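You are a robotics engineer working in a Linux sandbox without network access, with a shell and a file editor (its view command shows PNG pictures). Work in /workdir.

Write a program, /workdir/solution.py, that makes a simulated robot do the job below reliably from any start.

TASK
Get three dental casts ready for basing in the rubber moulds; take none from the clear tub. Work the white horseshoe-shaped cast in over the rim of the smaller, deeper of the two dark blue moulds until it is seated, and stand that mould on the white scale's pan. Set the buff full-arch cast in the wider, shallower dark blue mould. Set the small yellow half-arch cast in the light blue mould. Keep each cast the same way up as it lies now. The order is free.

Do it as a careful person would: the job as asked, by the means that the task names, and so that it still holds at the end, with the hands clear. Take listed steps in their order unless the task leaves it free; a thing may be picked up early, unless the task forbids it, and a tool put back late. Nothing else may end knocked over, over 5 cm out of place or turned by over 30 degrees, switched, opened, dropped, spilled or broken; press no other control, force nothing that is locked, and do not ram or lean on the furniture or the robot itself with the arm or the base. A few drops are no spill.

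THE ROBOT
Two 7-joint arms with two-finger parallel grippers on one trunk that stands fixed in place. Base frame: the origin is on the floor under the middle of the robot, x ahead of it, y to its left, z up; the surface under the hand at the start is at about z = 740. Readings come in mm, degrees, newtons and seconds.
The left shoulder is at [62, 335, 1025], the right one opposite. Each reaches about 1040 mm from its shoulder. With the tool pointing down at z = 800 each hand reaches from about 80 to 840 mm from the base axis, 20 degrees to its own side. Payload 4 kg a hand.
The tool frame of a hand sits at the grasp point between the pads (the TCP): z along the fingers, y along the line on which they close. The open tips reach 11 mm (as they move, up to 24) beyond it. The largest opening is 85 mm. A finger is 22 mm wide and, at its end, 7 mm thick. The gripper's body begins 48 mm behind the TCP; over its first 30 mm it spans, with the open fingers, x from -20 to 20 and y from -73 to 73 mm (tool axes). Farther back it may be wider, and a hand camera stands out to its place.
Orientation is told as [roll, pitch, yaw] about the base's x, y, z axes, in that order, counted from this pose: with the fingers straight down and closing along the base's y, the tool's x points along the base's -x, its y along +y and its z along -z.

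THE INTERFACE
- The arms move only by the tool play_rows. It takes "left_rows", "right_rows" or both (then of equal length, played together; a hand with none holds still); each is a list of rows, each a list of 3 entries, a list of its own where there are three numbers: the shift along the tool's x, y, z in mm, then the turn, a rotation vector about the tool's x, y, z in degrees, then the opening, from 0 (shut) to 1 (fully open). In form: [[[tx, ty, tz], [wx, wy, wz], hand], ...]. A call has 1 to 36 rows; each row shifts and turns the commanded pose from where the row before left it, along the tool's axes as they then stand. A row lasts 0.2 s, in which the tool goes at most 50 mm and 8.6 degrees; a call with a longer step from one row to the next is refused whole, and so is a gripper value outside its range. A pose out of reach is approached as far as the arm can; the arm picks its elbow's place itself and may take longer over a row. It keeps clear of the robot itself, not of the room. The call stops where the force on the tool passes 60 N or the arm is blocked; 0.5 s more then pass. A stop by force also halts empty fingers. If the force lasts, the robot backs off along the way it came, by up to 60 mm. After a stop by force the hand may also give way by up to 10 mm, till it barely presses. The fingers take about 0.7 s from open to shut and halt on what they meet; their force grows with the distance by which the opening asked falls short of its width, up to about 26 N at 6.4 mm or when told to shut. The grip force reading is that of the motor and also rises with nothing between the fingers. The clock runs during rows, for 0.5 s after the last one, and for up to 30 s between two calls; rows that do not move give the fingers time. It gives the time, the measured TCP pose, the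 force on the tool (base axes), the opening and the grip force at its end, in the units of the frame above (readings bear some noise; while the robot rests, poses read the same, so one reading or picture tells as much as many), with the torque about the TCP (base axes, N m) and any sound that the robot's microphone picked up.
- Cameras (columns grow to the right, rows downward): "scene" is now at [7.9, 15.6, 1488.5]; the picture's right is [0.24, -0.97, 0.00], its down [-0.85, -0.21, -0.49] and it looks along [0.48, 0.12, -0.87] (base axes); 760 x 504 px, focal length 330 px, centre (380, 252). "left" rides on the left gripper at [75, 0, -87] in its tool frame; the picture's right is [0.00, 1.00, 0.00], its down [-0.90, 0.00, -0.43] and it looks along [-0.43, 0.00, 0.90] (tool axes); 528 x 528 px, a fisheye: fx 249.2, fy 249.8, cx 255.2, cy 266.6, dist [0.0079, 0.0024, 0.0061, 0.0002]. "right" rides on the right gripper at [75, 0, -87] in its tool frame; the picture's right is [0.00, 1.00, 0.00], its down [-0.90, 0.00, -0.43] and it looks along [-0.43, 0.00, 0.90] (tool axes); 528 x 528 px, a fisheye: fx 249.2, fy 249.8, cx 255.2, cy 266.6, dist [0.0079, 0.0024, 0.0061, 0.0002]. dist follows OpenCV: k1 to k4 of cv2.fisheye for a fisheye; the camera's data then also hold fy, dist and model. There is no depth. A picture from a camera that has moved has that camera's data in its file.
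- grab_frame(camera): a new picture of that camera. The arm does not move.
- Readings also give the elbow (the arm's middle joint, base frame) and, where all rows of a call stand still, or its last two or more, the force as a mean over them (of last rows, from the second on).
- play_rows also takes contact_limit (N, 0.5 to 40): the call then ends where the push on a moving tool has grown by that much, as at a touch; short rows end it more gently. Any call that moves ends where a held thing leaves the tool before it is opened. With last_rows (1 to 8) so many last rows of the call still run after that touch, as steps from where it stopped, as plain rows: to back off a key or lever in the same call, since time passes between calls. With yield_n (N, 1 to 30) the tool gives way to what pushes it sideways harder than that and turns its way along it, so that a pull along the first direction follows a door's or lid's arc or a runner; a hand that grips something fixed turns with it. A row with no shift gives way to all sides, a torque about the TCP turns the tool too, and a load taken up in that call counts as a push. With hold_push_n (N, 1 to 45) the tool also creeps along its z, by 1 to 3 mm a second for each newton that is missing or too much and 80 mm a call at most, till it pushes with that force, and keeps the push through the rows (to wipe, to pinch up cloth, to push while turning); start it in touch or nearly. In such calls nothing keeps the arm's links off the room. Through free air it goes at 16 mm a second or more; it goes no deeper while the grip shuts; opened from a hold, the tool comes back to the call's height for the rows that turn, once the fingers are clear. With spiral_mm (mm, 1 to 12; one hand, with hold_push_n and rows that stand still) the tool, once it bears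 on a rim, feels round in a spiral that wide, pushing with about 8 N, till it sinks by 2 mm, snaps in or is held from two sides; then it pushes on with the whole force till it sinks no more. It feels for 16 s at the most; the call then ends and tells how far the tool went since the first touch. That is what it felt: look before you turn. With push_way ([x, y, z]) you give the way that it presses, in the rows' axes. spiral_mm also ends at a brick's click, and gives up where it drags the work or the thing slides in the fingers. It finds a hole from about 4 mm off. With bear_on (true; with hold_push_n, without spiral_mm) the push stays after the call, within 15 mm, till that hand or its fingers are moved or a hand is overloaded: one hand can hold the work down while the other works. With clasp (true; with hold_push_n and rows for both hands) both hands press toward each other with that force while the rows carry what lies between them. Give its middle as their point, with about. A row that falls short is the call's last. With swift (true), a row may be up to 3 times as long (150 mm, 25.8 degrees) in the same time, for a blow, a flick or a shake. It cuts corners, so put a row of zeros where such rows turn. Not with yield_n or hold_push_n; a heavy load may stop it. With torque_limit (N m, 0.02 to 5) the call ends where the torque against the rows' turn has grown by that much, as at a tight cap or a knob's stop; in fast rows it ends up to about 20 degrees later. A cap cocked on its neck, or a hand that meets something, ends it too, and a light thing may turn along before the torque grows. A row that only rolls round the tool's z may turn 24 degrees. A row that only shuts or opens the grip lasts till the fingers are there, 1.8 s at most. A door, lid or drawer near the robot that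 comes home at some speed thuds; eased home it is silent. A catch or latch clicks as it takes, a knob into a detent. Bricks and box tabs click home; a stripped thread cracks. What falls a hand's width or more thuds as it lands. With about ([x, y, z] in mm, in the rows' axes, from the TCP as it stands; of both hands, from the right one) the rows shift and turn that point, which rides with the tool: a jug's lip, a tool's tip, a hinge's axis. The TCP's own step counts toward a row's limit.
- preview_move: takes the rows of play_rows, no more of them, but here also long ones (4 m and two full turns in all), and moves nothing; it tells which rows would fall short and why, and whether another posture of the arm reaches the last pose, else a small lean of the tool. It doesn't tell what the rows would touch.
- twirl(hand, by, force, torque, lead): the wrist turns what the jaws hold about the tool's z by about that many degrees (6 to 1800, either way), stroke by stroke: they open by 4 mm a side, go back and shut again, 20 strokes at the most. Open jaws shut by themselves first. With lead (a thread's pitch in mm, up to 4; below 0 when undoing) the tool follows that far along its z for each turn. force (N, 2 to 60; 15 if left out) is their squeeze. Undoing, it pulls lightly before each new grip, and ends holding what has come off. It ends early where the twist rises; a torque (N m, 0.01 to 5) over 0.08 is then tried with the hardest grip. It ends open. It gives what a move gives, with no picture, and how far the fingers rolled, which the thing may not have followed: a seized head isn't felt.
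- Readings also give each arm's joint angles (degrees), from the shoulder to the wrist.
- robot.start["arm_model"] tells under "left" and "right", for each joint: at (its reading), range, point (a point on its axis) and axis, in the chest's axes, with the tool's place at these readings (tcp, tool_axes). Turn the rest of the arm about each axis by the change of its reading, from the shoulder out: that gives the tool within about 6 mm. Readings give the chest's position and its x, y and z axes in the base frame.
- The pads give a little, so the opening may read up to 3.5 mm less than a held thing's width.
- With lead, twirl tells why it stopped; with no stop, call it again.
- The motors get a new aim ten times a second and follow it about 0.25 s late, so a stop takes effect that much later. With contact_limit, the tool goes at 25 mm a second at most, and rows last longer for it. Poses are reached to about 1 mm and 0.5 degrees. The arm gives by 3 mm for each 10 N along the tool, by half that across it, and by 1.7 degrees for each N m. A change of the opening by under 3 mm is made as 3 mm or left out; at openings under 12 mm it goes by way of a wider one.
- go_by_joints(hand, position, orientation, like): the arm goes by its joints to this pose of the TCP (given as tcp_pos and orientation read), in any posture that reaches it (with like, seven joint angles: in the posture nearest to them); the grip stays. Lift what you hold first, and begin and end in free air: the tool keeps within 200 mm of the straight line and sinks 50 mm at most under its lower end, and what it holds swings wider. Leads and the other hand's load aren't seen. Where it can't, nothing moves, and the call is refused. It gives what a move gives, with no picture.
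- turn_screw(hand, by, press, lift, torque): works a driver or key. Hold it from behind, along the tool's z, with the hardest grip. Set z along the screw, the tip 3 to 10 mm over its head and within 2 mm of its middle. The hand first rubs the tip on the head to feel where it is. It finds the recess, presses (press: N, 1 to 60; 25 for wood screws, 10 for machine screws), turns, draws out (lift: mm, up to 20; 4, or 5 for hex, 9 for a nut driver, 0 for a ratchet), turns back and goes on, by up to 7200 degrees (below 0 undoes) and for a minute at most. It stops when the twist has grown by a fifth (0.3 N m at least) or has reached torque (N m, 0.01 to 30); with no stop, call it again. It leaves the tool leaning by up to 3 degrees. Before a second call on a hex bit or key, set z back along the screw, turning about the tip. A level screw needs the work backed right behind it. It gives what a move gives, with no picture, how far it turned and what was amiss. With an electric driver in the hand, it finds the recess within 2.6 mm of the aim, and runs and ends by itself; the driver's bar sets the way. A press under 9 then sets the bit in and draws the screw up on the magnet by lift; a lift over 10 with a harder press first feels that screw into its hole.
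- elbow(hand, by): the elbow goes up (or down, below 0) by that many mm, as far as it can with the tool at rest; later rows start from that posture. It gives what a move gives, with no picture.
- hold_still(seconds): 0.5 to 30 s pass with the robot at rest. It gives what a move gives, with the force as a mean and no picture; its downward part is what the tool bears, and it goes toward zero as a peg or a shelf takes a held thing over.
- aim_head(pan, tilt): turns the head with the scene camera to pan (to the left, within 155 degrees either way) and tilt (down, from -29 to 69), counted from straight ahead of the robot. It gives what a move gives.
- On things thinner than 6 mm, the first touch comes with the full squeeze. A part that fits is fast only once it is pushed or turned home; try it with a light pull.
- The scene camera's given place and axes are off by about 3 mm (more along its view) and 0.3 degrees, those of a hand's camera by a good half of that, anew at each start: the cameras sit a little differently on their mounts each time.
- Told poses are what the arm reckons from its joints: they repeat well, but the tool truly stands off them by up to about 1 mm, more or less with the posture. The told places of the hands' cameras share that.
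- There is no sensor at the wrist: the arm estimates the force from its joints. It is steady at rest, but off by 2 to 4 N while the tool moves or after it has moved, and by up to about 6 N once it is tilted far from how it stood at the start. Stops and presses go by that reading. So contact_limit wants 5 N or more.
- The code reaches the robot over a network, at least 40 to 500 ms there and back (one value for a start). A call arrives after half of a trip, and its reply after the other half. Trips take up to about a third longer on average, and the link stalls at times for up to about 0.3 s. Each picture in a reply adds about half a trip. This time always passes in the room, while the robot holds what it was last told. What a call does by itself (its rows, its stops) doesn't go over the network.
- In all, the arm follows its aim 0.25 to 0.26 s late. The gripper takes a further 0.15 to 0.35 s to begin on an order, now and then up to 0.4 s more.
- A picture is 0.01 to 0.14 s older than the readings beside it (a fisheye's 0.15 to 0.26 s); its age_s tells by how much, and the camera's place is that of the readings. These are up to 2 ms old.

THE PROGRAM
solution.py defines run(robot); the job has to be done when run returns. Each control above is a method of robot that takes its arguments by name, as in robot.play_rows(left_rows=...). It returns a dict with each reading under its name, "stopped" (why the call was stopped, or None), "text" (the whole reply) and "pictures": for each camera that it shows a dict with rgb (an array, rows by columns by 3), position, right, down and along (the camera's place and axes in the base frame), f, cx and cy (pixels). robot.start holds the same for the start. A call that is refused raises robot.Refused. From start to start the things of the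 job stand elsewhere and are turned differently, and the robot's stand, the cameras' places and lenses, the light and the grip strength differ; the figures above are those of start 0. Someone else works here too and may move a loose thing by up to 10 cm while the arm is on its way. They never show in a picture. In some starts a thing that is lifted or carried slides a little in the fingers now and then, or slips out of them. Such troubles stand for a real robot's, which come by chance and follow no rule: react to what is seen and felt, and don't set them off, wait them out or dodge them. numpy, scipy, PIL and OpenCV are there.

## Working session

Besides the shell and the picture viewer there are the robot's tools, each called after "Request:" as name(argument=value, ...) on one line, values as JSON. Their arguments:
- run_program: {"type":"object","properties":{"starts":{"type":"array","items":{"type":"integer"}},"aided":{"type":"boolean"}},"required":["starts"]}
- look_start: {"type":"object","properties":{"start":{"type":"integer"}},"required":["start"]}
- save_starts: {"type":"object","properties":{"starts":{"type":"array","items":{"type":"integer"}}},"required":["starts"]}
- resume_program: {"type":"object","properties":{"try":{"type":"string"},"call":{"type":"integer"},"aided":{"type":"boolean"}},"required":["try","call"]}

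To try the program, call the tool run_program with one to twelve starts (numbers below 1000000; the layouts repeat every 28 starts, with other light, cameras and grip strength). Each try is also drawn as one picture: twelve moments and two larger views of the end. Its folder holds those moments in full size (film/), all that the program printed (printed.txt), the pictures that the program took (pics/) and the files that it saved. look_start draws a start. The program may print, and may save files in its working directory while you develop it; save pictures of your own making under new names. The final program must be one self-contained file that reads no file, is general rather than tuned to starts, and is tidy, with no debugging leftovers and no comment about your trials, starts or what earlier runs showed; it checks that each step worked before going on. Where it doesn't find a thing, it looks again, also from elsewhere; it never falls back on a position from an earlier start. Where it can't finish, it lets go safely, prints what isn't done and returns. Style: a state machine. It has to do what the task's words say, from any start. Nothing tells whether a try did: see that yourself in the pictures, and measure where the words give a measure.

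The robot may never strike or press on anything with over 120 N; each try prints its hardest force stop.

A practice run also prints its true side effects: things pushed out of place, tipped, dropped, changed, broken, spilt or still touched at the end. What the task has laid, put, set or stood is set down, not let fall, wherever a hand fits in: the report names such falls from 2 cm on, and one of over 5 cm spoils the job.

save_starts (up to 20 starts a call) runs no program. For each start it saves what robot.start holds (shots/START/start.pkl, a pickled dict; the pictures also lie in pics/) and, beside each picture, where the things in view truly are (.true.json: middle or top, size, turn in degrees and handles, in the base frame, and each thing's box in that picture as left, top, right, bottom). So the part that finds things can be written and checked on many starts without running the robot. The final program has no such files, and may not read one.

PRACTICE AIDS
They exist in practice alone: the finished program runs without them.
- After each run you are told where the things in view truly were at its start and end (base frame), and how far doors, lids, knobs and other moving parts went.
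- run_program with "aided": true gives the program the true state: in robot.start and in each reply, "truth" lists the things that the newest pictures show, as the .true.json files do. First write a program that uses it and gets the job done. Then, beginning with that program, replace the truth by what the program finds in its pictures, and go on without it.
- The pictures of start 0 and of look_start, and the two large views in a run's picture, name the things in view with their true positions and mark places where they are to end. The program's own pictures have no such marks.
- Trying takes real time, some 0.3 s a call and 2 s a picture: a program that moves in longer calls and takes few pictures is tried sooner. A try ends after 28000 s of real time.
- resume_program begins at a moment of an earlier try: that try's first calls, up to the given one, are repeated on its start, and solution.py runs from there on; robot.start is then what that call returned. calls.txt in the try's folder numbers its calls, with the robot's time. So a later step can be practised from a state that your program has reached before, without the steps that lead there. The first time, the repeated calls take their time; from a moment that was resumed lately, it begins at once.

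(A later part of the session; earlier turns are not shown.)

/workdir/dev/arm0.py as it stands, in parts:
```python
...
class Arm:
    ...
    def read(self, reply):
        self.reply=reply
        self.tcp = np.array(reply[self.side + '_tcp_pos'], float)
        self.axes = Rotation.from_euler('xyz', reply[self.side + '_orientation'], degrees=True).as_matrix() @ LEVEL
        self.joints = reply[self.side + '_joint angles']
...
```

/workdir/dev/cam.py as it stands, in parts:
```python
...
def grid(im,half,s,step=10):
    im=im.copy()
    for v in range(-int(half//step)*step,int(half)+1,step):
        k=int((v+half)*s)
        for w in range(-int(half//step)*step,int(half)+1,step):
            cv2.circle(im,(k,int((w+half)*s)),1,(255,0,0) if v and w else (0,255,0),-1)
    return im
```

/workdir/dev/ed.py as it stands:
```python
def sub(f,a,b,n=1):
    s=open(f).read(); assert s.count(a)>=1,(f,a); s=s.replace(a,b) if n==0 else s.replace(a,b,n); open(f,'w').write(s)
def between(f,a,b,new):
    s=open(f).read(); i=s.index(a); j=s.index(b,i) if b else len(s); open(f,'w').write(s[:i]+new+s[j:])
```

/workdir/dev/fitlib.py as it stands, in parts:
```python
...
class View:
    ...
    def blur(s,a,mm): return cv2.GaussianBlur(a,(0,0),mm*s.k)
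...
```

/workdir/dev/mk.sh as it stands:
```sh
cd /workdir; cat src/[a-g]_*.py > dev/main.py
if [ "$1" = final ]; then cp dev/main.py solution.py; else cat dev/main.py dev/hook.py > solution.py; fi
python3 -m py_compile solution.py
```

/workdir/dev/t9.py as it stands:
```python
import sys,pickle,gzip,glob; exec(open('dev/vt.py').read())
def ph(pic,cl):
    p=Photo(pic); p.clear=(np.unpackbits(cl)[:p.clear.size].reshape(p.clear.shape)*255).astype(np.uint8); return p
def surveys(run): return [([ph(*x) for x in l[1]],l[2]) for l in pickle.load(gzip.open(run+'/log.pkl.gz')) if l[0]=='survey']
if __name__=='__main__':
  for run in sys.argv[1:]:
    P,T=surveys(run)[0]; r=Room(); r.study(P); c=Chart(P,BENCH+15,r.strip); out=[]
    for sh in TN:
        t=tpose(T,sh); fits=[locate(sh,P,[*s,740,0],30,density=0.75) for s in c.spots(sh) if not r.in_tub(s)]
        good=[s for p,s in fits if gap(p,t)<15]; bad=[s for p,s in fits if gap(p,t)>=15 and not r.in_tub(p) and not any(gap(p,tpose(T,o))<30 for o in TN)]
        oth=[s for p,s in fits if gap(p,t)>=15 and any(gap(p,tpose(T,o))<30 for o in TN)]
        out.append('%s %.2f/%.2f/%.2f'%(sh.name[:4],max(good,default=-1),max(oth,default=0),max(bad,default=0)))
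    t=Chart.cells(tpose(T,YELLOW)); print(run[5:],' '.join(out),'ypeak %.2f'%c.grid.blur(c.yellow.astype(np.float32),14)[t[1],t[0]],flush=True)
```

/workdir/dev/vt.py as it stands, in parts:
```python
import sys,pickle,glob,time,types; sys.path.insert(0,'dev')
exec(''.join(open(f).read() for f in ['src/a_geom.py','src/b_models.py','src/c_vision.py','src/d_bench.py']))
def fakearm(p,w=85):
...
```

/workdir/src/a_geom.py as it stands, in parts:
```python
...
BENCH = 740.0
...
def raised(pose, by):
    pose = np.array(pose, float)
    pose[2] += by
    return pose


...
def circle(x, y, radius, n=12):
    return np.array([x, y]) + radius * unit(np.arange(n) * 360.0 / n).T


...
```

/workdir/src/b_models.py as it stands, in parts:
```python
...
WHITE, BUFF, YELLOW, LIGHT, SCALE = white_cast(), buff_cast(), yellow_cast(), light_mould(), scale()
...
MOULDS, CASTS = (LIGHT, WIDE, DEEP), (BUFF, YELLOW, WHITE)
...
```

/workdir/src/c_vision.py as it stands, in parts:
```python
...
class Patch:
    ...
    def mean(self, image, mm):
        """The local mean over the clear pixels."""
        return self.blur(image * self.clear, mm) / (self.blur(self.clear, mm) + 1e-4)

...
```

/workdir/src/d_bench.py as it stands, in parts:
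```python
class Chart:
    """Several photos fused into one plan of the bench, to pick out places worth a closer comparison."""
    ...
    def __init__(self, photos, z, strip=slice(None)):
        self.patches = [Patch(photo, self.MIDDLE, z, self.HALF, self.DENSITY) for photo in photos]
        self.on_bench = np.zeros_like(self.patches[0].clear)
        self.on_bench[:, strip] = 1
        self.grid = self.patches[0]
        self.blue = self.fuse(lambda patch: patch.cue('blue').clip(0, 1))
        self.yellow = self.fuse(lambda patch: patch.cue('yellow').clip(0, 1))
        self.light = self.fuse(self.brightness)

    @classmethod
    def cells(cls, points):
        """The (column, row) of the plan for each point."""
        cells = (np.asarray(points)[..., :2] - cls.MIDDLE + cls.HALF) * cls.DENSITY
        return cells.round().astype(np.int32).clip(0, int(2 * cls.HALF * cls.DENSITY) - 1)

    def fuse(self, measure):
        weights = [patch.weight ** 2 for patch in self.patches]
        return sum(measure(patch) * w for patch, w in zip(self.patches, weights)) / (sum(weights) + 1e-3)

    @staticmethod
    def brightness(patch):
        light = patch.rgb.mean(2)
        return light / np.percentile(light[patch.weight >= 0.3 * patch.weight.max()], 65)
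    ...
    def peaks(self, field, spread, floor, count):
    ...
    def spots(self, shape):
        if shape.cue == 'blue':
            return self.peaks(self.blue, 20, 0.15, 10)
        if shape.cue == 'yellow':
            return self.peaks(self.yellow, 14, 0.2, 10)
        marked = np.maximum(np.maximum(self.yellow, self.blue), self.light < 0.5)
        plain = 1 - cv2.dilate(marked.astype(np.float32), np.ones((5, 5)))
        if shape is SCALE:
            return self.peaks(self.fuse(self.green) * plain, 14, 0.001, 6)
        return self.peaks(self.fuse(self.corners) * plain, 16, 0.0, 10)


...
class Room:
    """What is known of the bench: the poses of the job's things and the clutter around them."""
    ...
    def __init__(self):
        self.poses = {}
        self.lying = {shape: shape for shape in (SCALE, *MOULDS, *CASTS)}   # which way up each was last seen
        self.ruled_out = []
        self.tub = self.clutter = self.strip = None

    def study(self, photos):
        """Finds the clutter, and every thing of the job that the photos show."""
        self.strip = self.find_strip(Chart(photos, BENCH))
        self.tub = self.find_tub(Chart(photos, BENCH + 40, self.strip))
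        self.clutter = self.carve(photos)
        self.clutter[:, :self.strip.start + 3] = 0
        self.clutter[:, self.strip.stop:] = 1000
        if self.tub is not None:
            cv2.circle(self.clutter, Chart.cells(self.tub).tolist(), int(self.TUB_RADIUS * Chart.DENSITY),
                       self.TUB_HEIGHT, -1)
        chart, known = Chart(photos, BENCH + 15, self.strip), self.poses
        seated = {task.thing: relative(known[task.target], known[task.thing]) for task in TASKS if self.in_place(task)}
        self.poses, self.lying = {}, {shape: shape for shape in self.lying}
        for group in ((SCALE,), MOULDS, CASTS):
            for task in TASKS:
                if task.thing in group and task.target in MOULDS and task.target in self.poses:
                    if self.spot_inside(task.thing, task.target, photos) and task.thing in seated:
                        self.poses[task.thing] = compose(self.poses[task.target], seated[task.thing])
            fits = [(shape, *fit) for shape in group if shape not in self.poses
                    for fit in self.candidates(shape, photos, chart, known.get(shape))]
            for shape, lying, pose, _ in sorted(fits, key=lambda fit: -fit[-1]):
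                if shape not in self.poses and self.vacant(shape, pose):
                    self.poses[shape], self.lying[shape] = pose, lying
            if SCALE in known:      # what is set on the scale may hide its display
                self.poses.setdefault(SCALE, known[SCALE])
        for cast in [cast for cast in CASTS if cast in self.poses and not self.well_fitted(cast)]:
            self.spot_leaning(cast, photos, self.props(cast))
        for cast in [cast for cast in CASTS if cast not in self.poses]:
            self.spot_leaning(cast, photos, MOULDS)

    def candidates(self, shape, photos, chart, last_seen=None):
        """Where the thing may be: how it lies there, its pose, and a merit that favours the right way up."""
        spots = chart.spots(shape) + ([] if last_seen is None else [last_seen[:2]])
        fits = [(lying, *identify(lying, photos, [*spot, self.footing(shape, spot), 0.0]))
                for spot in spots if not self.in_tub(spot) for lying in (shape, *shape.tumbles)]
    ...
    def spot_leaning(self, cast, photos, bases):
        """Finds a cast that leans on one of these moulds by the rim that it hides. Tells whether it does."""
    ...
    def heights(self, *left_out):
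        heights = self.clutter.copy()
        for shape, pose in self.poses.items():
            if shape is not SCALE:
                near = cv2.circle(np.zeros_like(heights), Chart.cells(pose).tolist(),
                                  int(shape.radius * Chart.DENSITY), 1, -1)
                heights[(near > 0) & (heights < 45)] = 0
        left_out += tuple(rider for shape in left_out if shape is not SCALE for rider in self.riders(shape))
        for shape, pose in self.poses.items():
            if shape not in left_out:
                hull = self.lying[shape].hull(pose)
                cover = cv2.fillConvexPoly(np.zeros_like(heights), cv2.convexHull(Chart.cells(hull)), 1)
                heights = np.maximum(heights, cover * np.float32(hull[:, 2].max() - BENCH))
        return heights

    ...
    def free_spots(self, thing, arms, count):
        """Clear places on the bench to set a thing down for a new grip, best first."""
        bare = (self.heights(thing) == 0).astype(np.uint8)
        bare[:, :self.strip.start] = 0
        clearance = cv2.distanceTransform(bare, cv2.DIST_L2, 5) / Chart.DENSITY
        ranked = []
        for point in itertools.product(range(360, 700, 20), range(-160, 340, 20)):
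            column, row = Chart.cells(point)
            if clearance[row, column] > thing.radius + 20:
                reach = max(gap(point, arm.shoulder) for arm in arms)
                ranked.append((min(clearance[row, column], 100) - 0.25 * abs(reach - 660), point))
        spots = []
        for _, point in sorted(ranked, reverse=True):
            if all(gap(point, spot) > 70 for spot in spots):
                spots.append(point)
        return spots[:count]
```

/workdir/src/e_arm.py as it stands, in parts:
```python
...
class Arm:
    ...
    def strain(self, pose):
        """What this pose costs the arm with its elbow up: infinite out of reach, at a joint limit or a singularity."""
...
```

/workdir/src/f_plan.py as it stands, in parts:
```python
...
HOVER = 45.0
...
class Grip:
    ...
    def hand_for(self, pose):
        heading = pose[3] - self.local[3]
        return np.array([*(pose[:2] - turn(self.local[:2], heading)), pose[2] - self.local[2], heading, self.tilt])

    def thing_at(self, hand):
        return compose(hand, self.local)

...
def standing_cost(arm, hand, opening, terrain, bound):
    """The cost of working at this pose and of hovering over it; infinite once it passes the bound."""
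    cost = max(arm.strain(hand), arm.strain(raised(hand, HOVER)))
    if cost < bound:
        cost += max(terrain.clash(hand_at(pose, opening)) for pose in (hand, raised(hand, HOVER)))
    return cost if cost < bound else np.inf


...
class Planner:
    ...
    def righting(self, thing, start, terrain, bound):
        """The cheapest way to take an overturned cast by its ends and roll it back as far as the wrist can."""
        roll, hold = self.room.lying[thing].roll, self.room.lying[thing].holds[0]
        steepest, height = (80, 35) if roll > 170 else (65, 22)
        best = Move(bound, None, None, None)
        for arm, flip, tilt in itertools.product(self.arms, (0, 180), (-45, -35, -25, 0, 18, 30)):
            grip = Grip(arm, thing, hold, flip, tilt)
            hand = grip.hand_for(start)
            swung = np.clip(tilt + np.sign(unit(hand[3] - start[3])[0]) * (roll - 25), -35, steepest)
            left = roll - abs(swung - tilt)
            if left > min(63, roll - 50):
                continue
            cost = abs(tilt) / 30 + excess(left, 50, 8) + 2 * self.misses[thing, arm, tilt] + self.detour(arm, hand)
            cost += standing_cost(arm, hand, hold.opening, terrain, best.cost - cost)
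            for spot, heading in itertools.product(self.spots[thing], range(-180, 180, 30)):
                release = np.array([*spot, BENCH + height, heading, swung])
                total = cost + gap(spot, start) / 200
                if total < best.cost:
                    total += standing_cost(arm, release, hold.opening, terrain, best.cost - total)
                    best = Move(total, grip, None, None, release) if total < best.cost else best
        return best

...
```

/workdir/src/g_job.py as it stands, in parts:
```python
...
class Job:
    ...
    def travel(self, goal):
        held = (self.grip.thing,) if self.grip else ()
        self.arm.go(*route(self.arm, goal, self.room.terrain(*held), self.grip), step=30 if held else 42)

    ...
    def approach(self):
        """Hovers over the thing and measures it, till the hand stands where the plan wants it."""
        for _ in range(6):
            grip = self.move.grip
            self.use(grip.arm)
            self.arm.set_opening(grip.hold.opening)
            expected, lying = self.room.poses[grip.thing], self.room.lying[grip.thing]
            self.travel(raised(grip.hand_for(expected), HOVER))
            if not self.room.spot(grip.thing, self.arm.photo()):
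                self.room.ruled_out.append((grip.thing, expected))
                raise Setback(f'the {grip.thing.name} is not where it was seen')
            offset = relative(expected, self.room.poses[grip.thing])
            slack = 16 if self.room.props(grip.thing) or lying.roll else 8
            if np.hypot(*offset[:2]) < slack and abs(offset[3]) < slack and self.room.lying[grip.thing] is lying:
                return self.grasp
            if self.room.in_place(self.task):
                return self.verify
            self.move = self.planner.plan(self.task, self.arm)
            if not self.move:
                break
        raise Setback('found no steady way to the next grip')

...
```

```bash
cd /workdir && ls runs | tail -30; cat runs/031_start9/log.txt | cut -c1-260 | head -120
```

```text
023_start0
023_start12
023_start16
023_start7
024_start0
024_start12
024_start16
024_start7
025_start0
025_start2
025_start21
025_start9
026_start128
026_start129
026_start130
026_start131
026_start132
026_start133
026_start134
026_start135
027_start132
028_start0
028_start12
028_start16
028_start2
028_start7
028_start9
029_start130
030_start16
031_start9
survey 2 t 202
    study whit:none buff@178:5 yell:2 deep:2 wide:2 ligh:4 scal:5 tub [614.0, 480.0]
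    plan yellow cast yellow cast: left tilt 0 dir 0/2 cost 1.4 -> light blue mould [372.0, 29.0, 744.0, -131.0] cpu 0.0
approach 17 t 228
    see 20 yellow cast  [520.6, 246.0, 740.0, 18.8] 0.54 err [-1.4, -1.0, 0.0, -1.2] tilt 0
grasp 20 t 251 w 50.5 j [11, 38, 2, 100, -2, 42, -117]
    feel 9 left 0.37 F [-0.4, -0.8, 1.7] w 50.5 
    shut 32.7 28.0
    see 24 yellow cast  [519.3, 245.9, 740.0, 17.9] 0.48 err [-1.7, -0.1, 0.0, -2.1] tilt 0
carry 25 t 260 w 32.7 j [12, 38, 2, 101, -2, 42, -116]
    see 27 yellow cast HAND [291.2, 91.6, 783.0, -132.9] 0.48 err [0.2, 1.6, 0.0, -3.9] tilt 3
    see 27 light blue mould  [365.2, 27.2, 740.0, 160.5] 0.71 err [0.2, 2.2, 0.0, 0.5] tilt 0
lower 27 t 265
    see 29 yellow cast HAND [370.2, 28.6, 784.8, -129.8] 0.52 err [-0.8, 1.6, -0.2, -0.8] tilt 3
    see 29 light blue mould  [365.7, 26.7, 740.0, 159.7] 0.72 err [0.7, 1.7, 0.0, -0.3] tilt 0
    feel 7 left -0.43 F [0.3, 0.4, 0.8] w 32.7 
verify 33 t 276 w 41.2 j [19, 40, -39, 105, 34, 47, -35]
    see 34 light blue mould  [365.9, 26.0, 740.0, 160.9] 0.76 err [0.9, 1.0, 0.0, 0.9] tilt 0
    see 34 yellow cast  [371.6, 27.9, 744.0, -127.5] 0.58 err [1.6, 0.9, 0.0, 1.5] tilt 0
    plan buff cast buff cast: left tilt 0 dir 105/14 cost 9.4 -> None [440.0, 140.0, 740.0, -60.0] cpu 1.3
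approach 34 t 276
    see 37 buff cast  [430.0, 126.5, 740.0, 37.1] 0.22 err [-7.0, 10.5, 3.0, 151.1] tilt 176
  !! lying 178 [437.5, 118.1, 740.0, -6.4] 0.45 err [0.5, 2.1, 3.0, 107.6] tilt 176
grasp 37 t 284 w 84.5 j [11, 39, -27, 104, 24, 43, -57]
    feel 9 left -0.05 F [0.5, 0.0, 0.9] w 84.5 
    shut 68.3 28.1
carry 42 t 293 w 68.3 j [12, 38, -25, 104, 23, 42, -59]
lower 44 t 296
    feel 7 left 22.25 F [0.4, 0.7, 2.3] w 68.3 touch
refind 48 t 305
    see 49 buff cast  [443.1, 149.1, 740.0, -21.4] 0.22 err [5.1, 12.1, 3.0, 146.6] tilt 176
  !! lying 178 [440.2, 138.8, 740.0, -61.1] 0.48 err [2.2, 1.8, 3.0, 106.9] tilt 176
    plan buff cast buff cast: right tilt -45 dir 105/12 cost 3.4 -> None [440.0, 140.0, 775.0, -30.0, 80.0] cpu 0.0
approach 49 t 305
    see 53 buff cast  [426.9, 136.4, 740.0, 39.8] 0.09 err [-11.1, -0.6, 3.0, -152.2] tilt 176
  !! lying 178 [441.4, 136.8, 740.0, -60.0] 0.18 err [3.4, -0.2, 3.0, 108.0] tilt 176
  !! Setback('the buff cast is not where it was seen')
recover 53 t 316 w 85.1 j [28, 61, -1, 67, -44, 72, -53]
survey 54 t 324
    study whit@177:1 buff:none yell:4 deep:2 wide:2 ligh:4 scal:3 tub [610.0, 486.0]
    plan white cast white cast: left tilt 0 dir 90/14 cost 9.3 -> None [440.0, 140.0, 740.0, -30.0] cpu 2.1
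approach 70 t 354
    see 73 white cast  [537.3, 34.8, 740.0, 150.8] 0.17 err [8.3, 4.8, 3.0, 169.8] tilt 176
  !! lying 177 [530.0, 27.9, 740.0, -109.1] 0.51 err [1.0, -2.1, 3.0, -90.1] tilt 176
grasp 73 t 381 w 85.1 j [10, 57, -49, 78, 44, 65, 44]
    feel 9 left -0.25 F [0.0, -0.7, 0.2] w 85.1 
    shut 64.7 27.6
carry 78 t 390 w 64.7 j [10, 57, -48, 78, 44, 64, 45]
lower 80 t 394
   STOP 81 stopped in row 4 (left hand): the held thing left the tool; the commanded pose is now the 
  !! Setback('the left arm was stopped: stopped in row 4 (left hand): the held thing left the tool; the commanded pose is now the measured one')
recover 81 t 397 w 22.1 j [6, 40, -31, 106, 30, 42, -25]
    feel 7 left 20.9 F [-0.1, -1.2, 2.2] w 20.5 touch
survey 86 t 410
    study whit@177:1 buff:none yell:5 deep:2 wide:2 ligh:5 scal:7 tub [616.0, 474.0]
    plan white cast white cast: right tilt -35 dir 90/10 cost 5.9 -> None [440.0, 140.0, 775.0, -30.0, 80.0] cpu 0.0
approach 102 t 441
    see 105 white cast  [553.7, 34.4, 740.0, 178.9] 0.18 err [3.7, 2.4, 3.0, 174.9] tilt 176
  !! lying 177 [552.1, 29.4, 740.0, -90.8] 0.27 err [2.1, -2.6, 3.0, -94.8] tilt 176
grasp 105 t 463 w 85.1 j [17, 50, -2, 86, -48, 46, -68]
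    feel 9 left -0.54 F [1.1, 2.4, 0.6] w 85.1 
    shut 65.7 27.9
turn_over 110 t 472
    feel 7 left 45.4 F [4.8, 2.8, 1.6] w 65.7 touch
refind 118 t 499
    see 119 white cast  [443.0, 147.9, 740.0, 42.0] 0.18 err [3.0, 5.9, -25.0, -15.0] tilt 4
    see 119 white cast  [443.1, 147.7, 740.0, 42.0] 0.18 err [3.1, 5.7, -25.0, -15.0] tilt 4
    plan white cast white cast: right tilt 0 dir 0/14 cost 2.0 -> deep mould [574.0, 139.0, 743.0, 174.0] cpu 0.0
approach 119 t 499
    see 123 white cast  [435.7, 142.8, 740.0, 0.0] 0.22 err [-4.3, 0.8, -25.0, -57.0] tilt 4
    see 123 white cast  [435.7, 142.9, 740.0, 0.0] 0.21 err [-4.3, 0.9, -25.0, -57.0] tilt 4
    plan white cast white cast: right tilt 0 dir 0/14 cost 4.5 -> deep mould [574.0, 139.0, 743.0, 174.0] cpu 0.0
    see 126 white cast  [435.6, 124.8, 740.0, 59.2] 0.16 err [-4.4, -17.2, -25.0, 2.2] tilt 4
  !! lying 177 [440.2, 136.8, 740.0, 150.4] 0.19 err [0.2, -5.2, -25.0, 93.4] tilt 4
  !! Setback('the white cast is not where it was seen')
recover 126 t 522 w 80.5 j [41, 56, -25, 64, 23, 64, 24]
survey 127 t 525
    study whit:none buff:none yell:4 deep:2 wide:2 ligh:4 scal:5 tub [614.0, 480.0]
survey 143 t 555
    study whit:none buff:none yell:4 deep:2 wide:2 ligh:4 scal:3 tub [612.0, 486.0]
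survey 158 t 597
    study whit:none buff:none yell:5 deep:2 wide:2 ligh:5 scal:3 tub [616.0, 472.0]
survey 173 t 639
    study whit:none buff:none yell:4 deep:2 wide:2 ligh:4 scal:4 tub [614.0, 480.0]
survey 188 t 679
    study whit:none buff:none yell:4 deep:2 wide:3 ligh:4 scal:3 tub [612.0, 488.0]
finish 203 t 721
```

```bash
cd /workdir && ls -la runs/*/log.pkl.gz | awk '{print $5, $9}' | tail -70; cat dev/t30.py; df -h . | tail -1; ls shots | head -40 | tr '\n' ' '
```

```text
16902210 runs/019_start0/log.pkl.gz
13326507 runs/019_start13/log.pkl.gz
16682217 runs/019_start15/log.pkl.gz
31351412 runs/019_start24/log.pkl.gz
27582551 runs/019_start3/log.pkl.gz
18054978 runs/020_start10/log.pkl.gz
15759681 runs/020_start17/log.pkl.gz
27976753 runs/020_start19/log.pkl.gz
18158667 runs/020_start23/log.pkl.gz
21332199 runs/020_start24/log.pkl.gz
22617481 runs/020_start26/log.pkl.gz
30542668 runs/020_start4/log.pkl.gz
15110583 runs/020_start5/log.pkl.gz
18294768 runs/020_start6/log.pkl.gz
30305667 runs/022_start7/log.pkl.gz
12092764 runs/023_start0/log.pkl.gz
8398568 runs/023_start16/log.pkl.gz
31252268 runs/023_start7/log.pkl.gz
26672408 runs/024_start0/log.pkl.gz
36461367 runs/024_start12/log.pkl.gz
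32762175 runs/024_start16/log.pkl.gz
21282664 runs/024_start7/log.pkl.gz
30727395 runs/025_start0/log.pkl.gz
39270096 runs/025_start2/log.pkl.gz
16537866 runs/026_start128/log.pkl.gz
14909318 runs/026_start129/log.pkl.gz
30952348 runs/026_start130/log.pkl.gz
17978311 runs/026_start131/log.pkl.gz
13456540 runs/026_start133/log.pkl.gz
16774233 runs/026_start134/log.pkl.gz
13973570 runs/026_start135/log.pkl.gz
9819593 runs/027_start132/log.pkl.gz
8992357 runs/028_start0/log.pkl.gz
8198204 runs/028_start12/log.pkl.gz
8728881 runs/028_start16/log.pkl.gz
11427603 runs/028_start2/log.pkl.gz
9474159 runs/028_start7/log.pkl.gz
11993322 runs/028_start9/log.pkl.gz
16074779 runs/029_start130/log.pkl.gz
36485058 runs/031_start9/log.pkl.gz
# study on logged surveys; print only what is off
exec(open('dev/t9.py').read().split("if __name__")[0])
n=0; t0=time.process_time()
for run in [r for a in sys.argv[2:] for r in sorted(glob.glob('runs/'+a))]:
    S=surveys(run); S=[S[0]] if sys.argv[1]=='first' else [S[-1]] if sys.argv[1]=='last' else S
    for i,(P,T) in enumerate(S):
        r=Room(); r.study(P); n+=1; out=[]
        for sh in TN:
            t=T.get(TN[sh]); tilt=(t or {}).get('tilt') or 0
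            if sh not in r.poses: out.append('%s none(tilt %d)'%(sh.name[:4],tilt))
            elif r.lying[sh] is not sh or tilt>20 or (t and gap(r.poses[sh],tpose(T,sh))>8): out.append('%s %s roll %d tilt %d gap %s'%(sh.name[:4],r.lying[sh].name[:4],r.lying[sh].roll,tilt,round(gap(r.poses[sh],tpose(T,sh))) if t else r.poses[sh].round()))
        if out: print(run[5:],i,' | '.join(out),flush=True)
print(n,'surveys, cpu each',(time.process_time()-t0)/n)
/dev/vda        252G  2.7G   79G   4% /
0 1 10 11 12 13 14 15 16 17 18 19 2 20 21 22 23 24 25 26 27 3 4 5 6 7 8 9 
```

```bash
cd /workdir && sed -n 1,30p dev/t9.py && cat > dev/t32.py <<'E'
exec(open('dev/t9.py').read().split("if __name__")[0])
ims=[]
for run in sys.argv[1:]:
    P,T=surveys('runs/'+run)[0]
    r=Room(); r.study(P)
    ch=Chart(P,BENCH+8)
    rgb=np.dstack([ch.fuse(lambda p:p.rgb[...,i]/np.percentile(p.rgb.mean(2)[p.weight>=0.3*p.weight.max()],65)) for i in range(3)])
    im=(rgb*200).clip(0,255).astype(np.uint8)
    def busy(p):
        l=np.log(p.rgb.mean(2)); return np.abs(p.mean(l,1.5)-p.mean(l,6))
    b=ch.grid.blur(ch.fuse(ch.corners).astype(np.float32),6)
    b2=cv2.applyColorMap((b/0.01*255).clip(0,255).astype(np.uint8),cv2.COLORMAP_JET)[...,::-1].copy()
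    h=r.heights()
    im2=im.copy(); im2[h>0]=(im2[h>0]*0.5+[120,0,0]).astype(np.uint8)
    class A: 
        def __init__(s,y): s.shoulder=np.array([60,y,1025.])
    for s in r.free_spots(WHITE,[A(330),A(-330)],4): cv2.circle(im2,Chart.cells(s).tolist(),20,(0,160,0),1)
    (x0,y0),(x1,y1)=Chart.cells([(280,-240),(800,440)])
    ims.append(np.hstack([np.rot90(i[y0:y1,x0:x1])[:,::-1] for i in (im,im2,b2)]))
cv2.imwrite('view/a.png',cv2.resize(np.vstack(ims)[...,::-1],None,fx=1.4,fy=1.4))
E
python3 dev/t32.py 024_start12 026_start128 026_start131 026_start133
```

```text
import sys,pickle,gzip,glob; exec(open('dev/vt.py').read())
def ph(pic,cl):
    p=Photo(pic); p.clear=(np.unpackbits(cl)[:p.clear.size].reshape(p.clear.shape)*255).astype(np.uint8); return p
def surveys(run): return [([ph(*x) for x in l[1]],l[2]) for l in pickle.load(gzip.open(run+'/log.pkl.gz')) if l[0]=='survey']
if __name__=='__main__':
  for run in sys.argv[1:]:
    P,T=surveys(run)[0]; r=Room(); r.study(P); c=Chart(P,BENCH+15,r.strip); out=[]
    for sh in TN:
        t=tpose(T,sh); fits=[locate(sh,P,[*s,740,0],30,density=0.75) for s in c.spots(sh) if not r.in_tub(s)]
        good=[s for p,s in fits if gap(p,t)<15]; bad=[s for p,s in fits if gap(p,t)>=15 and not r.in_tub(p) and not any(gap(p,tpose(T,o))<30 for o in TN)]
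        oth=[s for p,s in fits if gap(p,t)>=15 and any(gap(p,tpose(T,o))<30 for o in TN)]
        out.append('%s %.2f/%.2f/%.2f'%(sh.name[:4],max(good,default=-1),max(oth,default=0),max(bad,default=0)))
    t=Chart.cells(tpose(T,YELLOW)); print(run[5:],' '.join(out),'ypeak %.2f'%c.grid.blur(c.yellow.astype(np.float32),14)[t[1],t[0]],flush=True)
```

View /workdir/view/a.png

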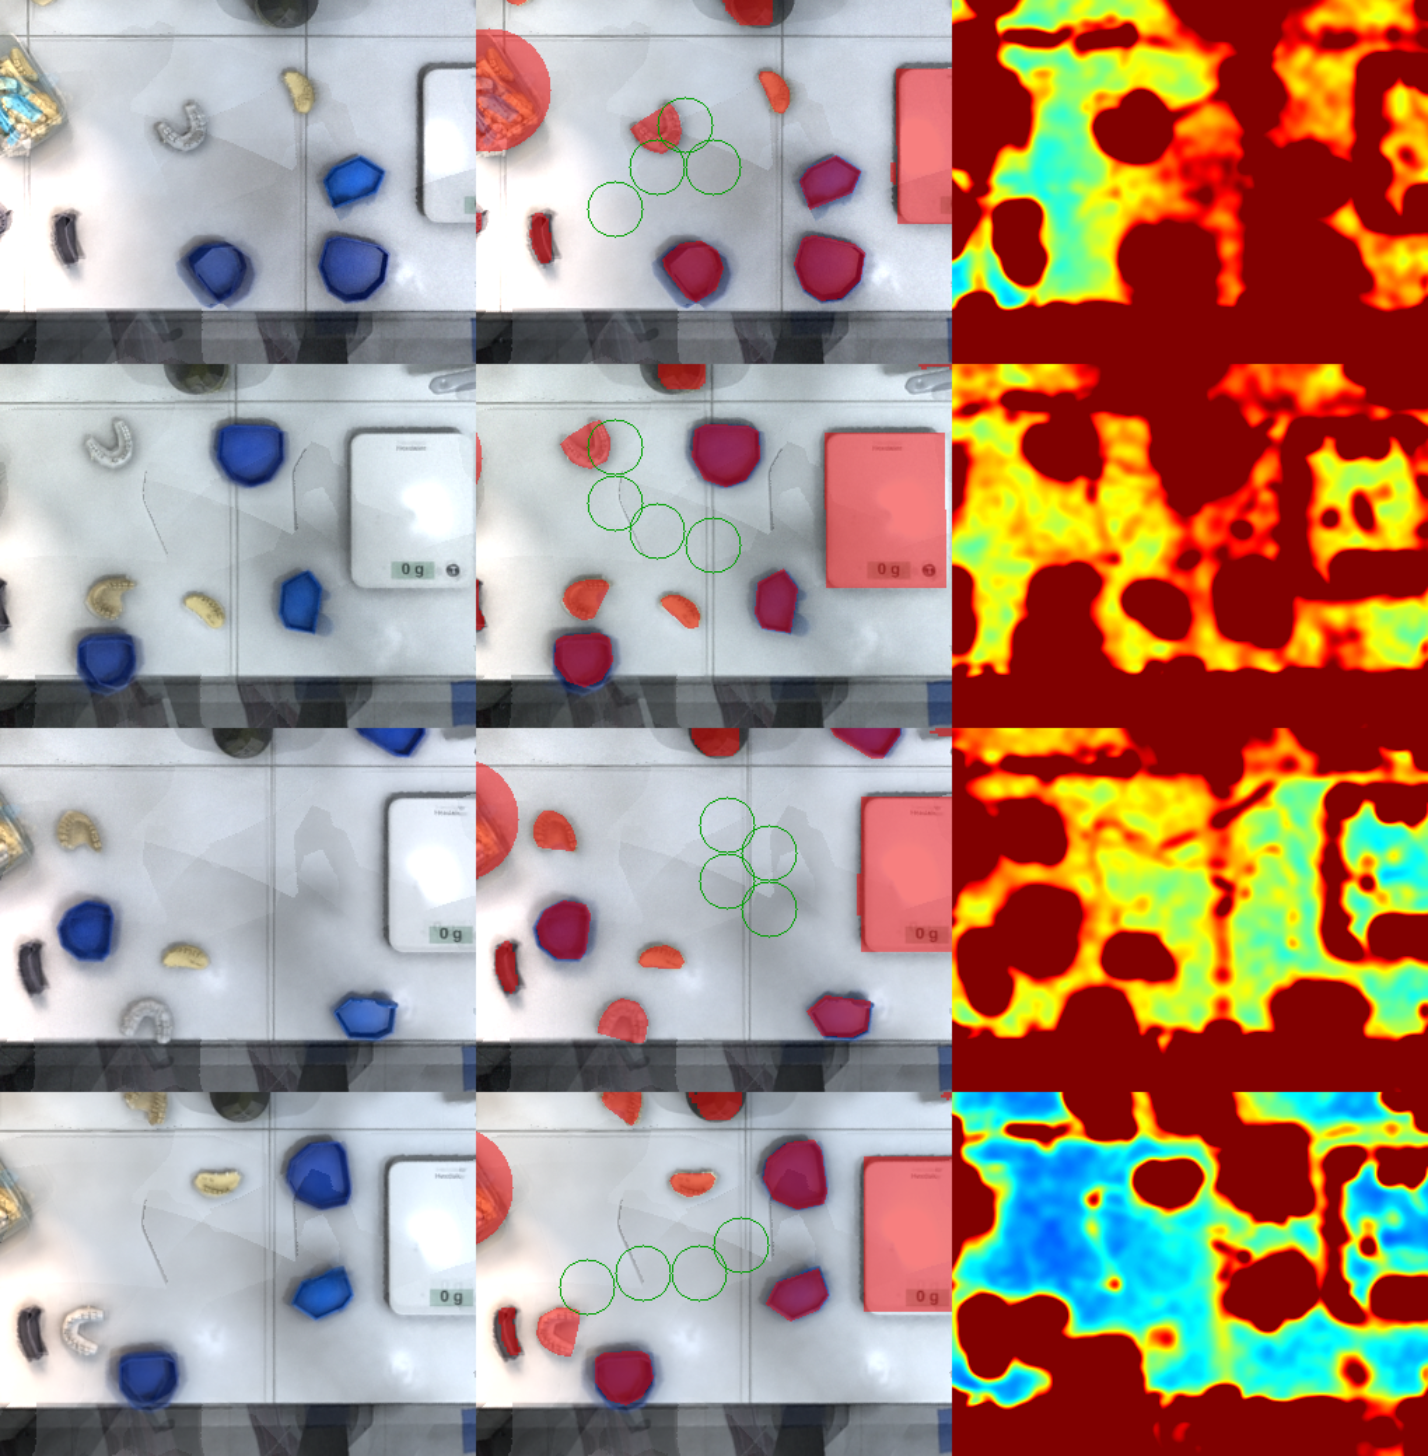

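```bash
cd /workdir && sed -i 's#b/0.01\*255#b/0.04*255#' dev/t32.py && python3 dev/t32.py 028_start12 028_start0 031_start9 026_start134; head -20 runs/028_start12/log.txt | cut -c1-200
```

```text
survey 2 t 16
    study whit:3 buff:2 yell:4 deep:3 wide:4 ligh:4 scal:2 tub [670.0, 420.0]
    feel 9 left 0.39 F [2.8, 2.0, -0.8] w 85.2 
    shut 22.8 41.7
    feel 7 left 29.9 F [1.1, -2.4, 1.3] w 22.4 touch
  !! SABOTAGE white cast 1 135 tilt 0 [428.0, 348.0, 752.0]
  !! no tumble
survey 31 t 89
    study whit:2 buff:2 yell:3 deep:3 wide:4 ligh:3 scal:3 tub [664.0, 418.0]
finish 47 t 119
```

View /workdir/view/a.png

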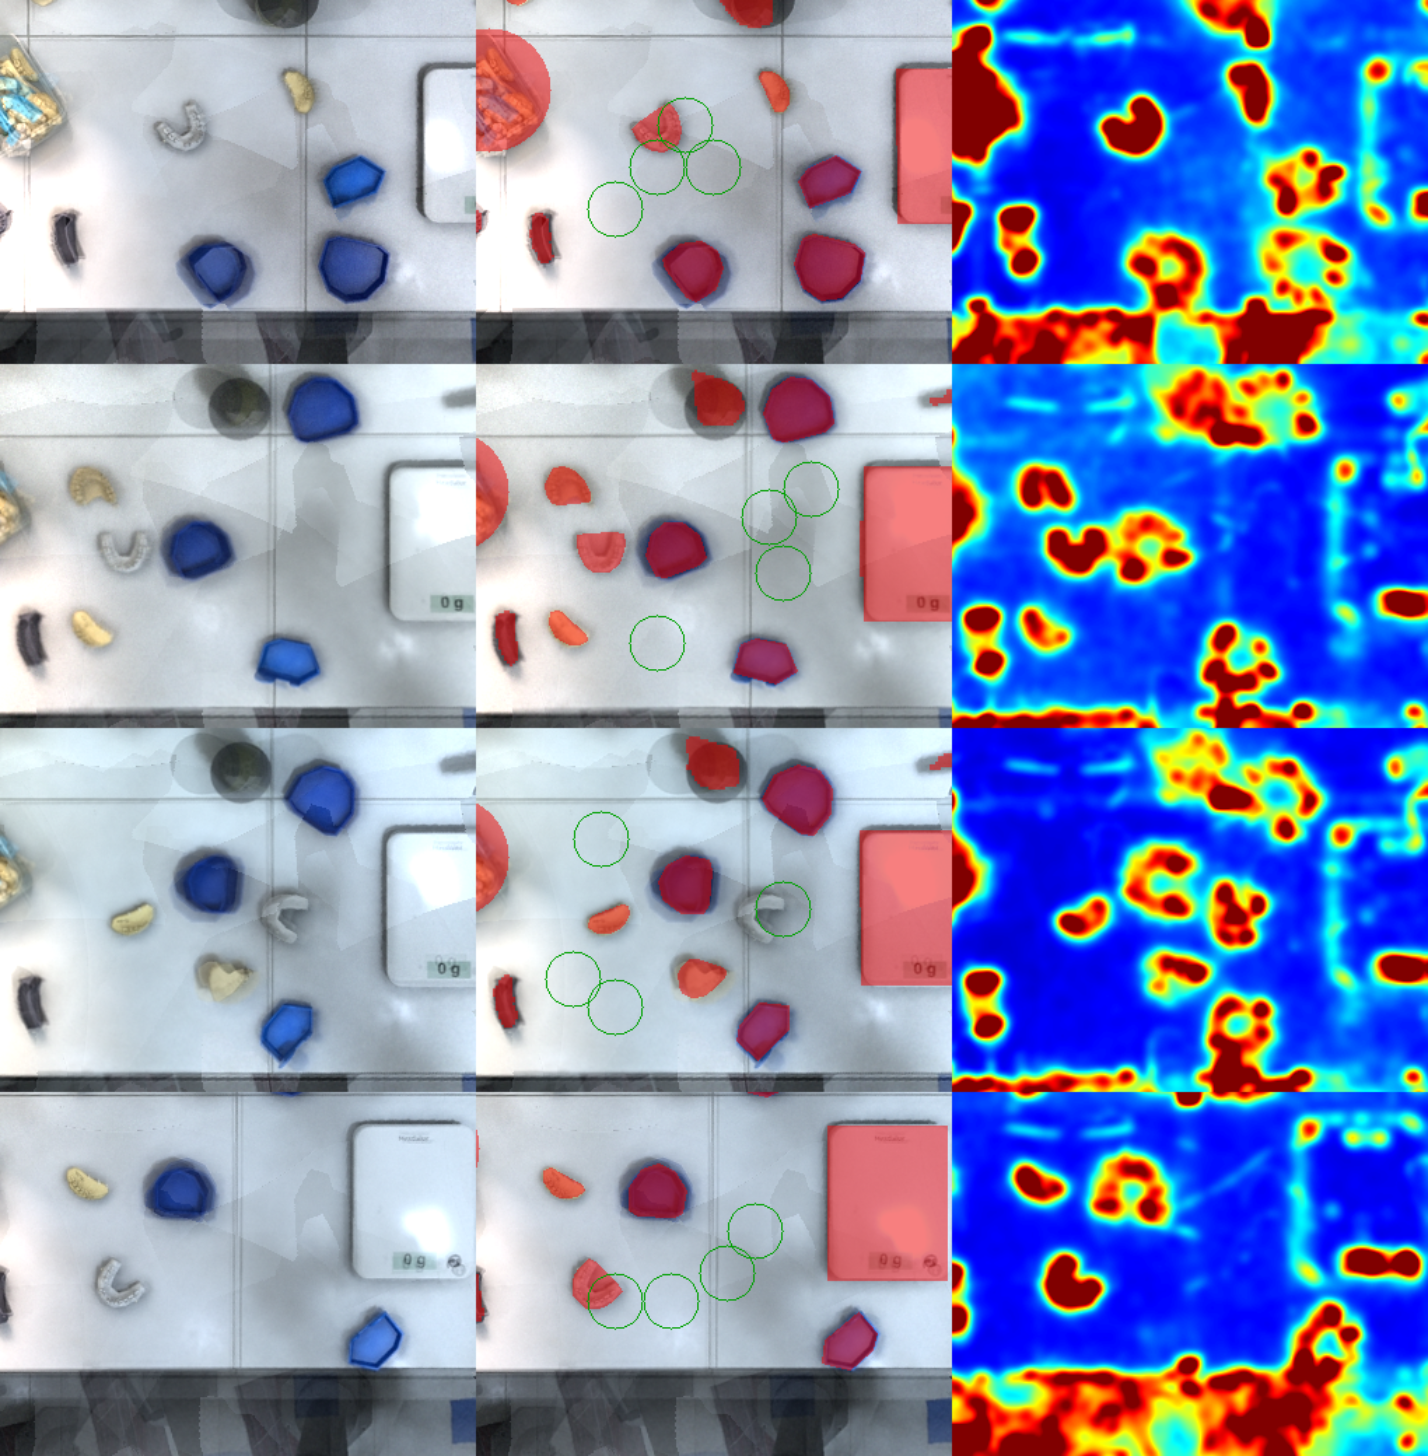

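```bash
cd /workdir && python3 - <<'E'
exec(open('dev/ed.py').read())
f='src/d_bench.py'
sub(f,"""        self.light = self.fuse(self.brightness)
""","""        self.light = self.fuse(self.brightness)
        self.detail = self.fuse(self.corners)
""")
sub(f,"self.peaks(self.fuse(self.corners) * plain, 16, 0.0, 10)","self.peaks(self.detail * plain, 16, 0.0, 10)")
sub(f,"""        self.tub = self.clutter = self.strip = None
""","""        self.tub = self.clutter = self.strip = None
        self.plain = None       # where the bench shows nothing but things that have been found
""")
sub(f,"""            self.spot_leaning(cast, photos, MOULDS)

""","""            self.spot_leaning(cast, photos, MOULDS)
        self.plain = (chart.grid.blur(chart.detail, 6) < 0.03).astype(np.uint8)
        for shape in set(self.poses) - {SCALE}:
            Chart.fill_disc(self.plain, self.poses[shape], shape.radius + 20, 1)

""")
sub(f,"""    def fuse(self, measure):
""","""    @classmethod
    def fill_disc(cls, plan, middle, radius, value):
        return cv2.circle(plan, cls.cells(middle).tolist(), int(radius * cls.DENSITY), value, -1)

    def fuse(self, measure):
""")
sub(f,"""            cv2.circle(self.clutter, Chart.cells(self.tub).tolist(), int(self.TUB_RADIUS * Chart.DENSITY),
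                       self.TUB_HEIGHT, -1)
""","""            Chart.fill_disc(self.clutter, self.tub, self.TUB_RADIUS, self.TUB_HEIGHT)
""")
sub(f,"""                near = cv2.circle(np.zeros_like(heights), Chart.cells(pose).tolist(),
                                  int(shape.radius * Chart.DENSITY), 1, -1)
""","""                near = Chart.fill_disc(np.zeros_like(heights), pose, shape.radius, 1)
""")
sub(f,"bare = (self.heights(thing) == 0).astype(np.uint8)","bare = self.plain & (self.heights(thing) == 0)")
f='src/f_plan.py'
sub(f,"""    def thing_at(self, hand):
""","""    def hover_for(self, pose):
        \"\"\"Where the hand waits over the thing and looks at it: never leaning back, as the camera would see too little.\"\"\"
        hand = raised(self.hand_for(pose), HOVER)
        return np.array([*hand[:4], max(self.tilt, 0)])

    def thing_at(self, hand):
""")
sub(f,"""            cost += standing_cost(arm, hand, hold.opening, terrain, best.cost - cost)
            for spot, heading""","""            cost += arm.strain(grip.hover_for(start))
            cost += standing_cost(arm, hand, hold.opening, terrain, best.cost - cost)
            for spot, heading""")
sub('src/g_job.py',"self.travel(raised(grip.hand_for(expected), HOVER))","self.travel(grip.hover_for(expected))")
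E
sh dev/mk.sh; awk 'length>120' src/*.py; python3 dev/t32.py 028_start12 028_start0 031_start9 026_start134
```

```text
        """Where the hand waits over the thing and looks at it: never leaning back, as the camera would see too little."""
```

View /workdir/view/a.png

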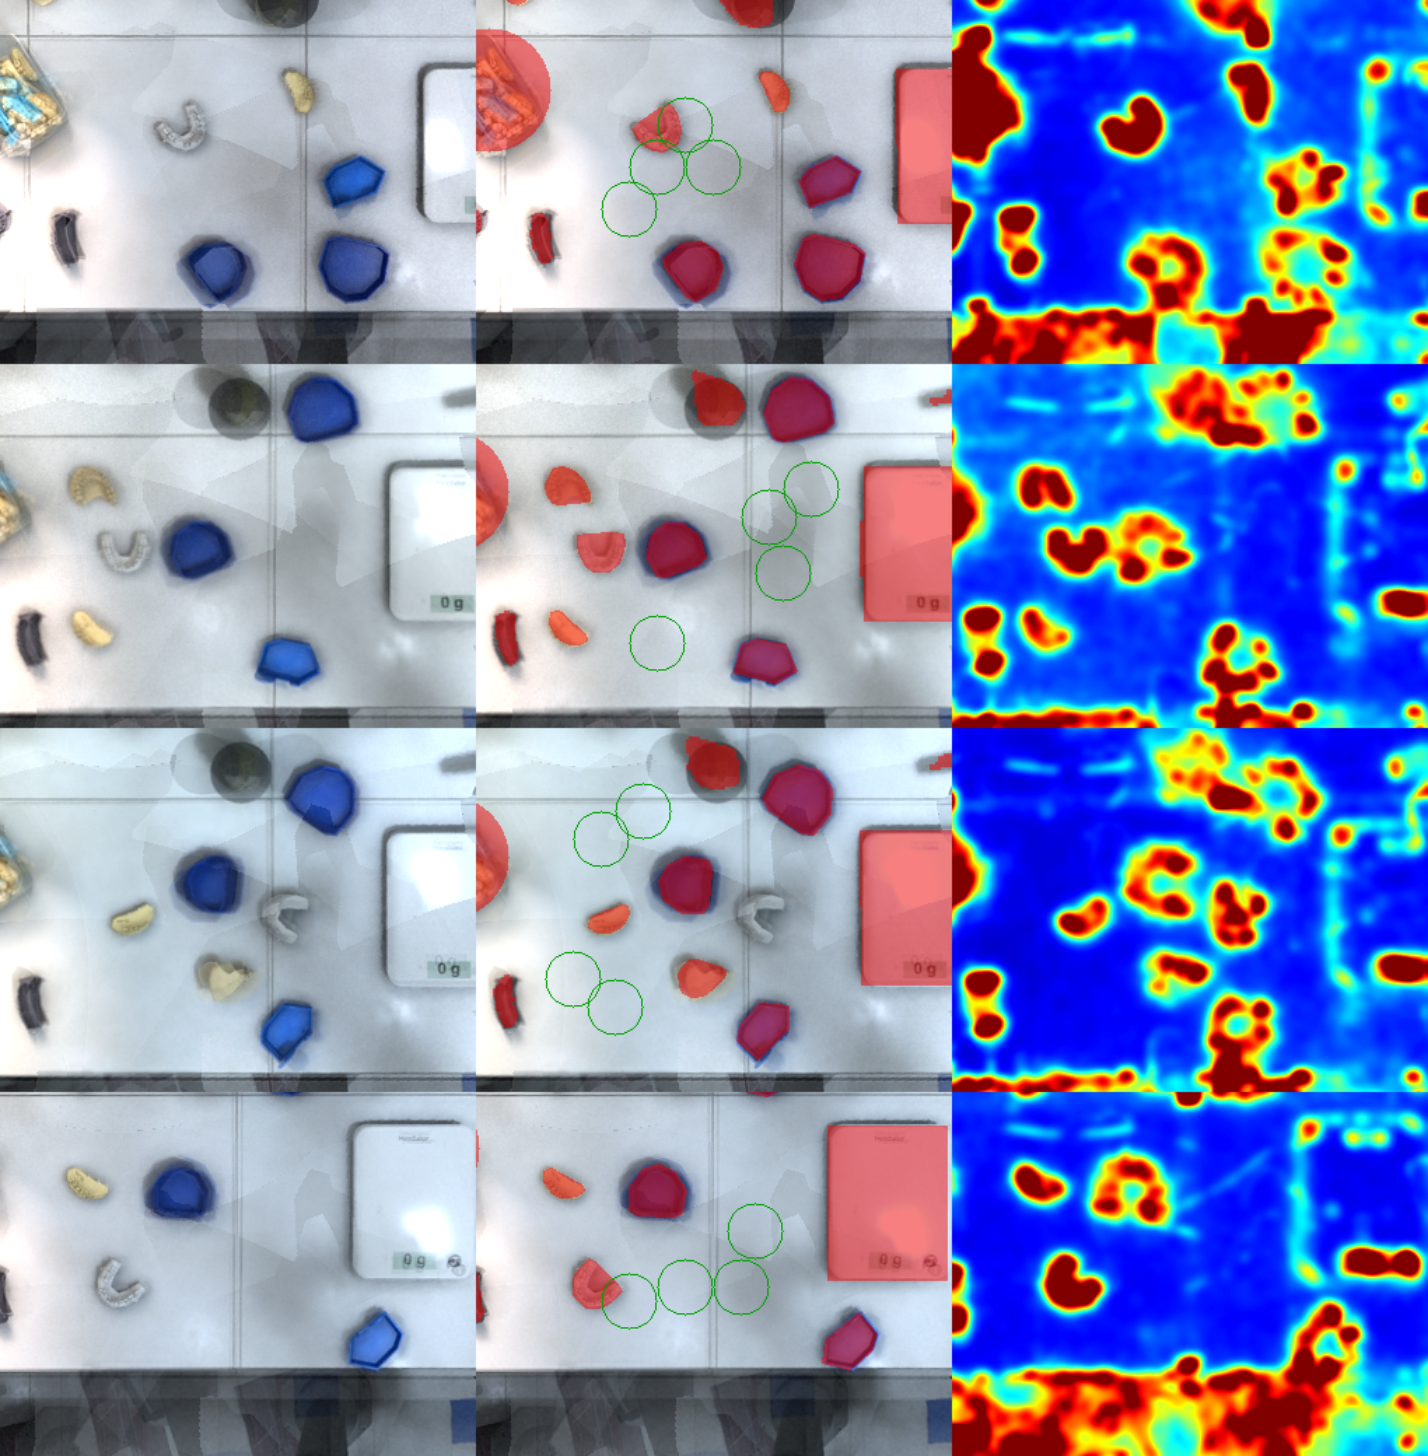

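```bash
cd /workdir && python3 - <<'E'
exec(open('dev/ed.py').read())
sub('src/f_plan.py','Where the hand waits over the thing and looks at it: never leaning back, as the camera would see too little.','Where the hand looks at the thing before it takes it: never leaning back, which spoils the view.')
E
sh dev/mk.sh
```

```text
(no output)
```

Request:
resume_program(try="028_start9", call=66, aided=true)

```text
start 9: the program ran to its end; ended at 821 s after 274 calls; force stops 0; side effects: none; picture: runs/032_start9/film.png
truly, at the start (base frame, mm): white lower cast middle [418.0, 274.0, 752.0], turned 64.0 degrees; medium base former middle [571.0, 134.0, 754.0], turned 175.0 degrees; kitchen scale pan top [558.0, -200.0, 758.0], turned -90.0 degrees; buff upper cast middle [792.0, 404.0, 754.0], turned -87.0 degrees; large base former middle [701.0, -29.0, 750.0], turned 56.0 degrees; numbered yellow part cast middle [522.0, 247.0, 751.0], turned 20.0 degrees; small base former middle [365.0, 25.0, 756.0], turned 160.0 degrees; yellow cast scrap middle [595.0, 424.0, 778.0], turned -130.0 degrees; yellow cast scrap middle [577.0, 446.0, 774.0], turned -121.0 degrees; white cast scrap middle [542.0, 456.0, 767.0], turned -66.0 degrees; blue impression tray middle [601.0, 472.0, 782.0], turned 139.0 degrees; yellow upper cast middle [585.0, 433.0, 757.0], turned 33.0 degrees; buff cast scrap middle [573.0, 467.0, 765.0], turned -144.0 degrees; hollow printed model middle [406.0, 393.0, 754.0], turned -90.0 degrees; yellow cast scrap middle [591.0, 495.0, 784.0], turned -157.0 degrees; kitchen scale middle [540.0, -200.0, 749.0], turned -90.0 degrees
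truly, at the end (base frame, mm): white lower cast middle [556.0, -201.0, 773.0], turned 91.0 degrees; medium base former middle [558.0, -201.0, 772.0], turned 91.0 degrees; kitchen scale pan top [558.0, -200.0, 758.0], turned -90.0 degrees; buff upper cast middle [698.0, -28.0, 758.0], turned -116.0 degrees; large base former middle [701.0, -29.0, 750.0], turned 56.0 degrees; numbered yellow part cast middle [369.0, 26.0, 755.0], turned -129.0 degrees; small base former middle [365.0, 25.0, 756.0], turned 160.0 degrees; hollow printed model middle [406.0, 393.0, 754.0], turned -90.0 degrees; printed arch model middle [438.0, 512.0, 751.0], turned -90.0 degrees; white cast scrap middle [542.0, 456.0, 767.0], turned -66.0 degrees; collet ring middle [438.0, 644.0, 753.0], turned to 0.0 degrees (shut 0.0, open 60.0); handpiece middle [434.0, 648.0, 753.0], turned 53.0 degrees; yellow cast scrap middle [572.0, 494.0, 772.0], turned -146.0 degrees; yellow cast scrap middle [577.0, 446.0, 774.0], turned -121.0 degrees; yellow cast scrap middle [591.0, 495.0, 784.0], turned -157.0 degrees; buff cast scrap middle [573.0, 467.0, 765.0], turned -144.0 degrees
truly, parts that move: collet ring turns from 0 (shut) to 60 (open) degrees: 0 at the start, 0 to 0 on the way, 0 at the end; kitchen scale tare button slides from 0 (shut) to 2 (open) mm: -0 at the start, -0 to -0 on the way, -0 at the end
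Setback: the right arm was stopped: stopped in row 4 (right hand): the held thing left the tool; the commanded pose is now the measured one
Setback: the left arm was stopped: stopped in row 15 (left hand): the held thing left the tool; the commanded pose is now the measured one
Setback: the right arm has no way to its goal
Setback: the right arm has no way to its goal
Setback: the white cast is not where the hand left it
Done: the three casts are in their moulds, and the deep mould stands on the scale.
```

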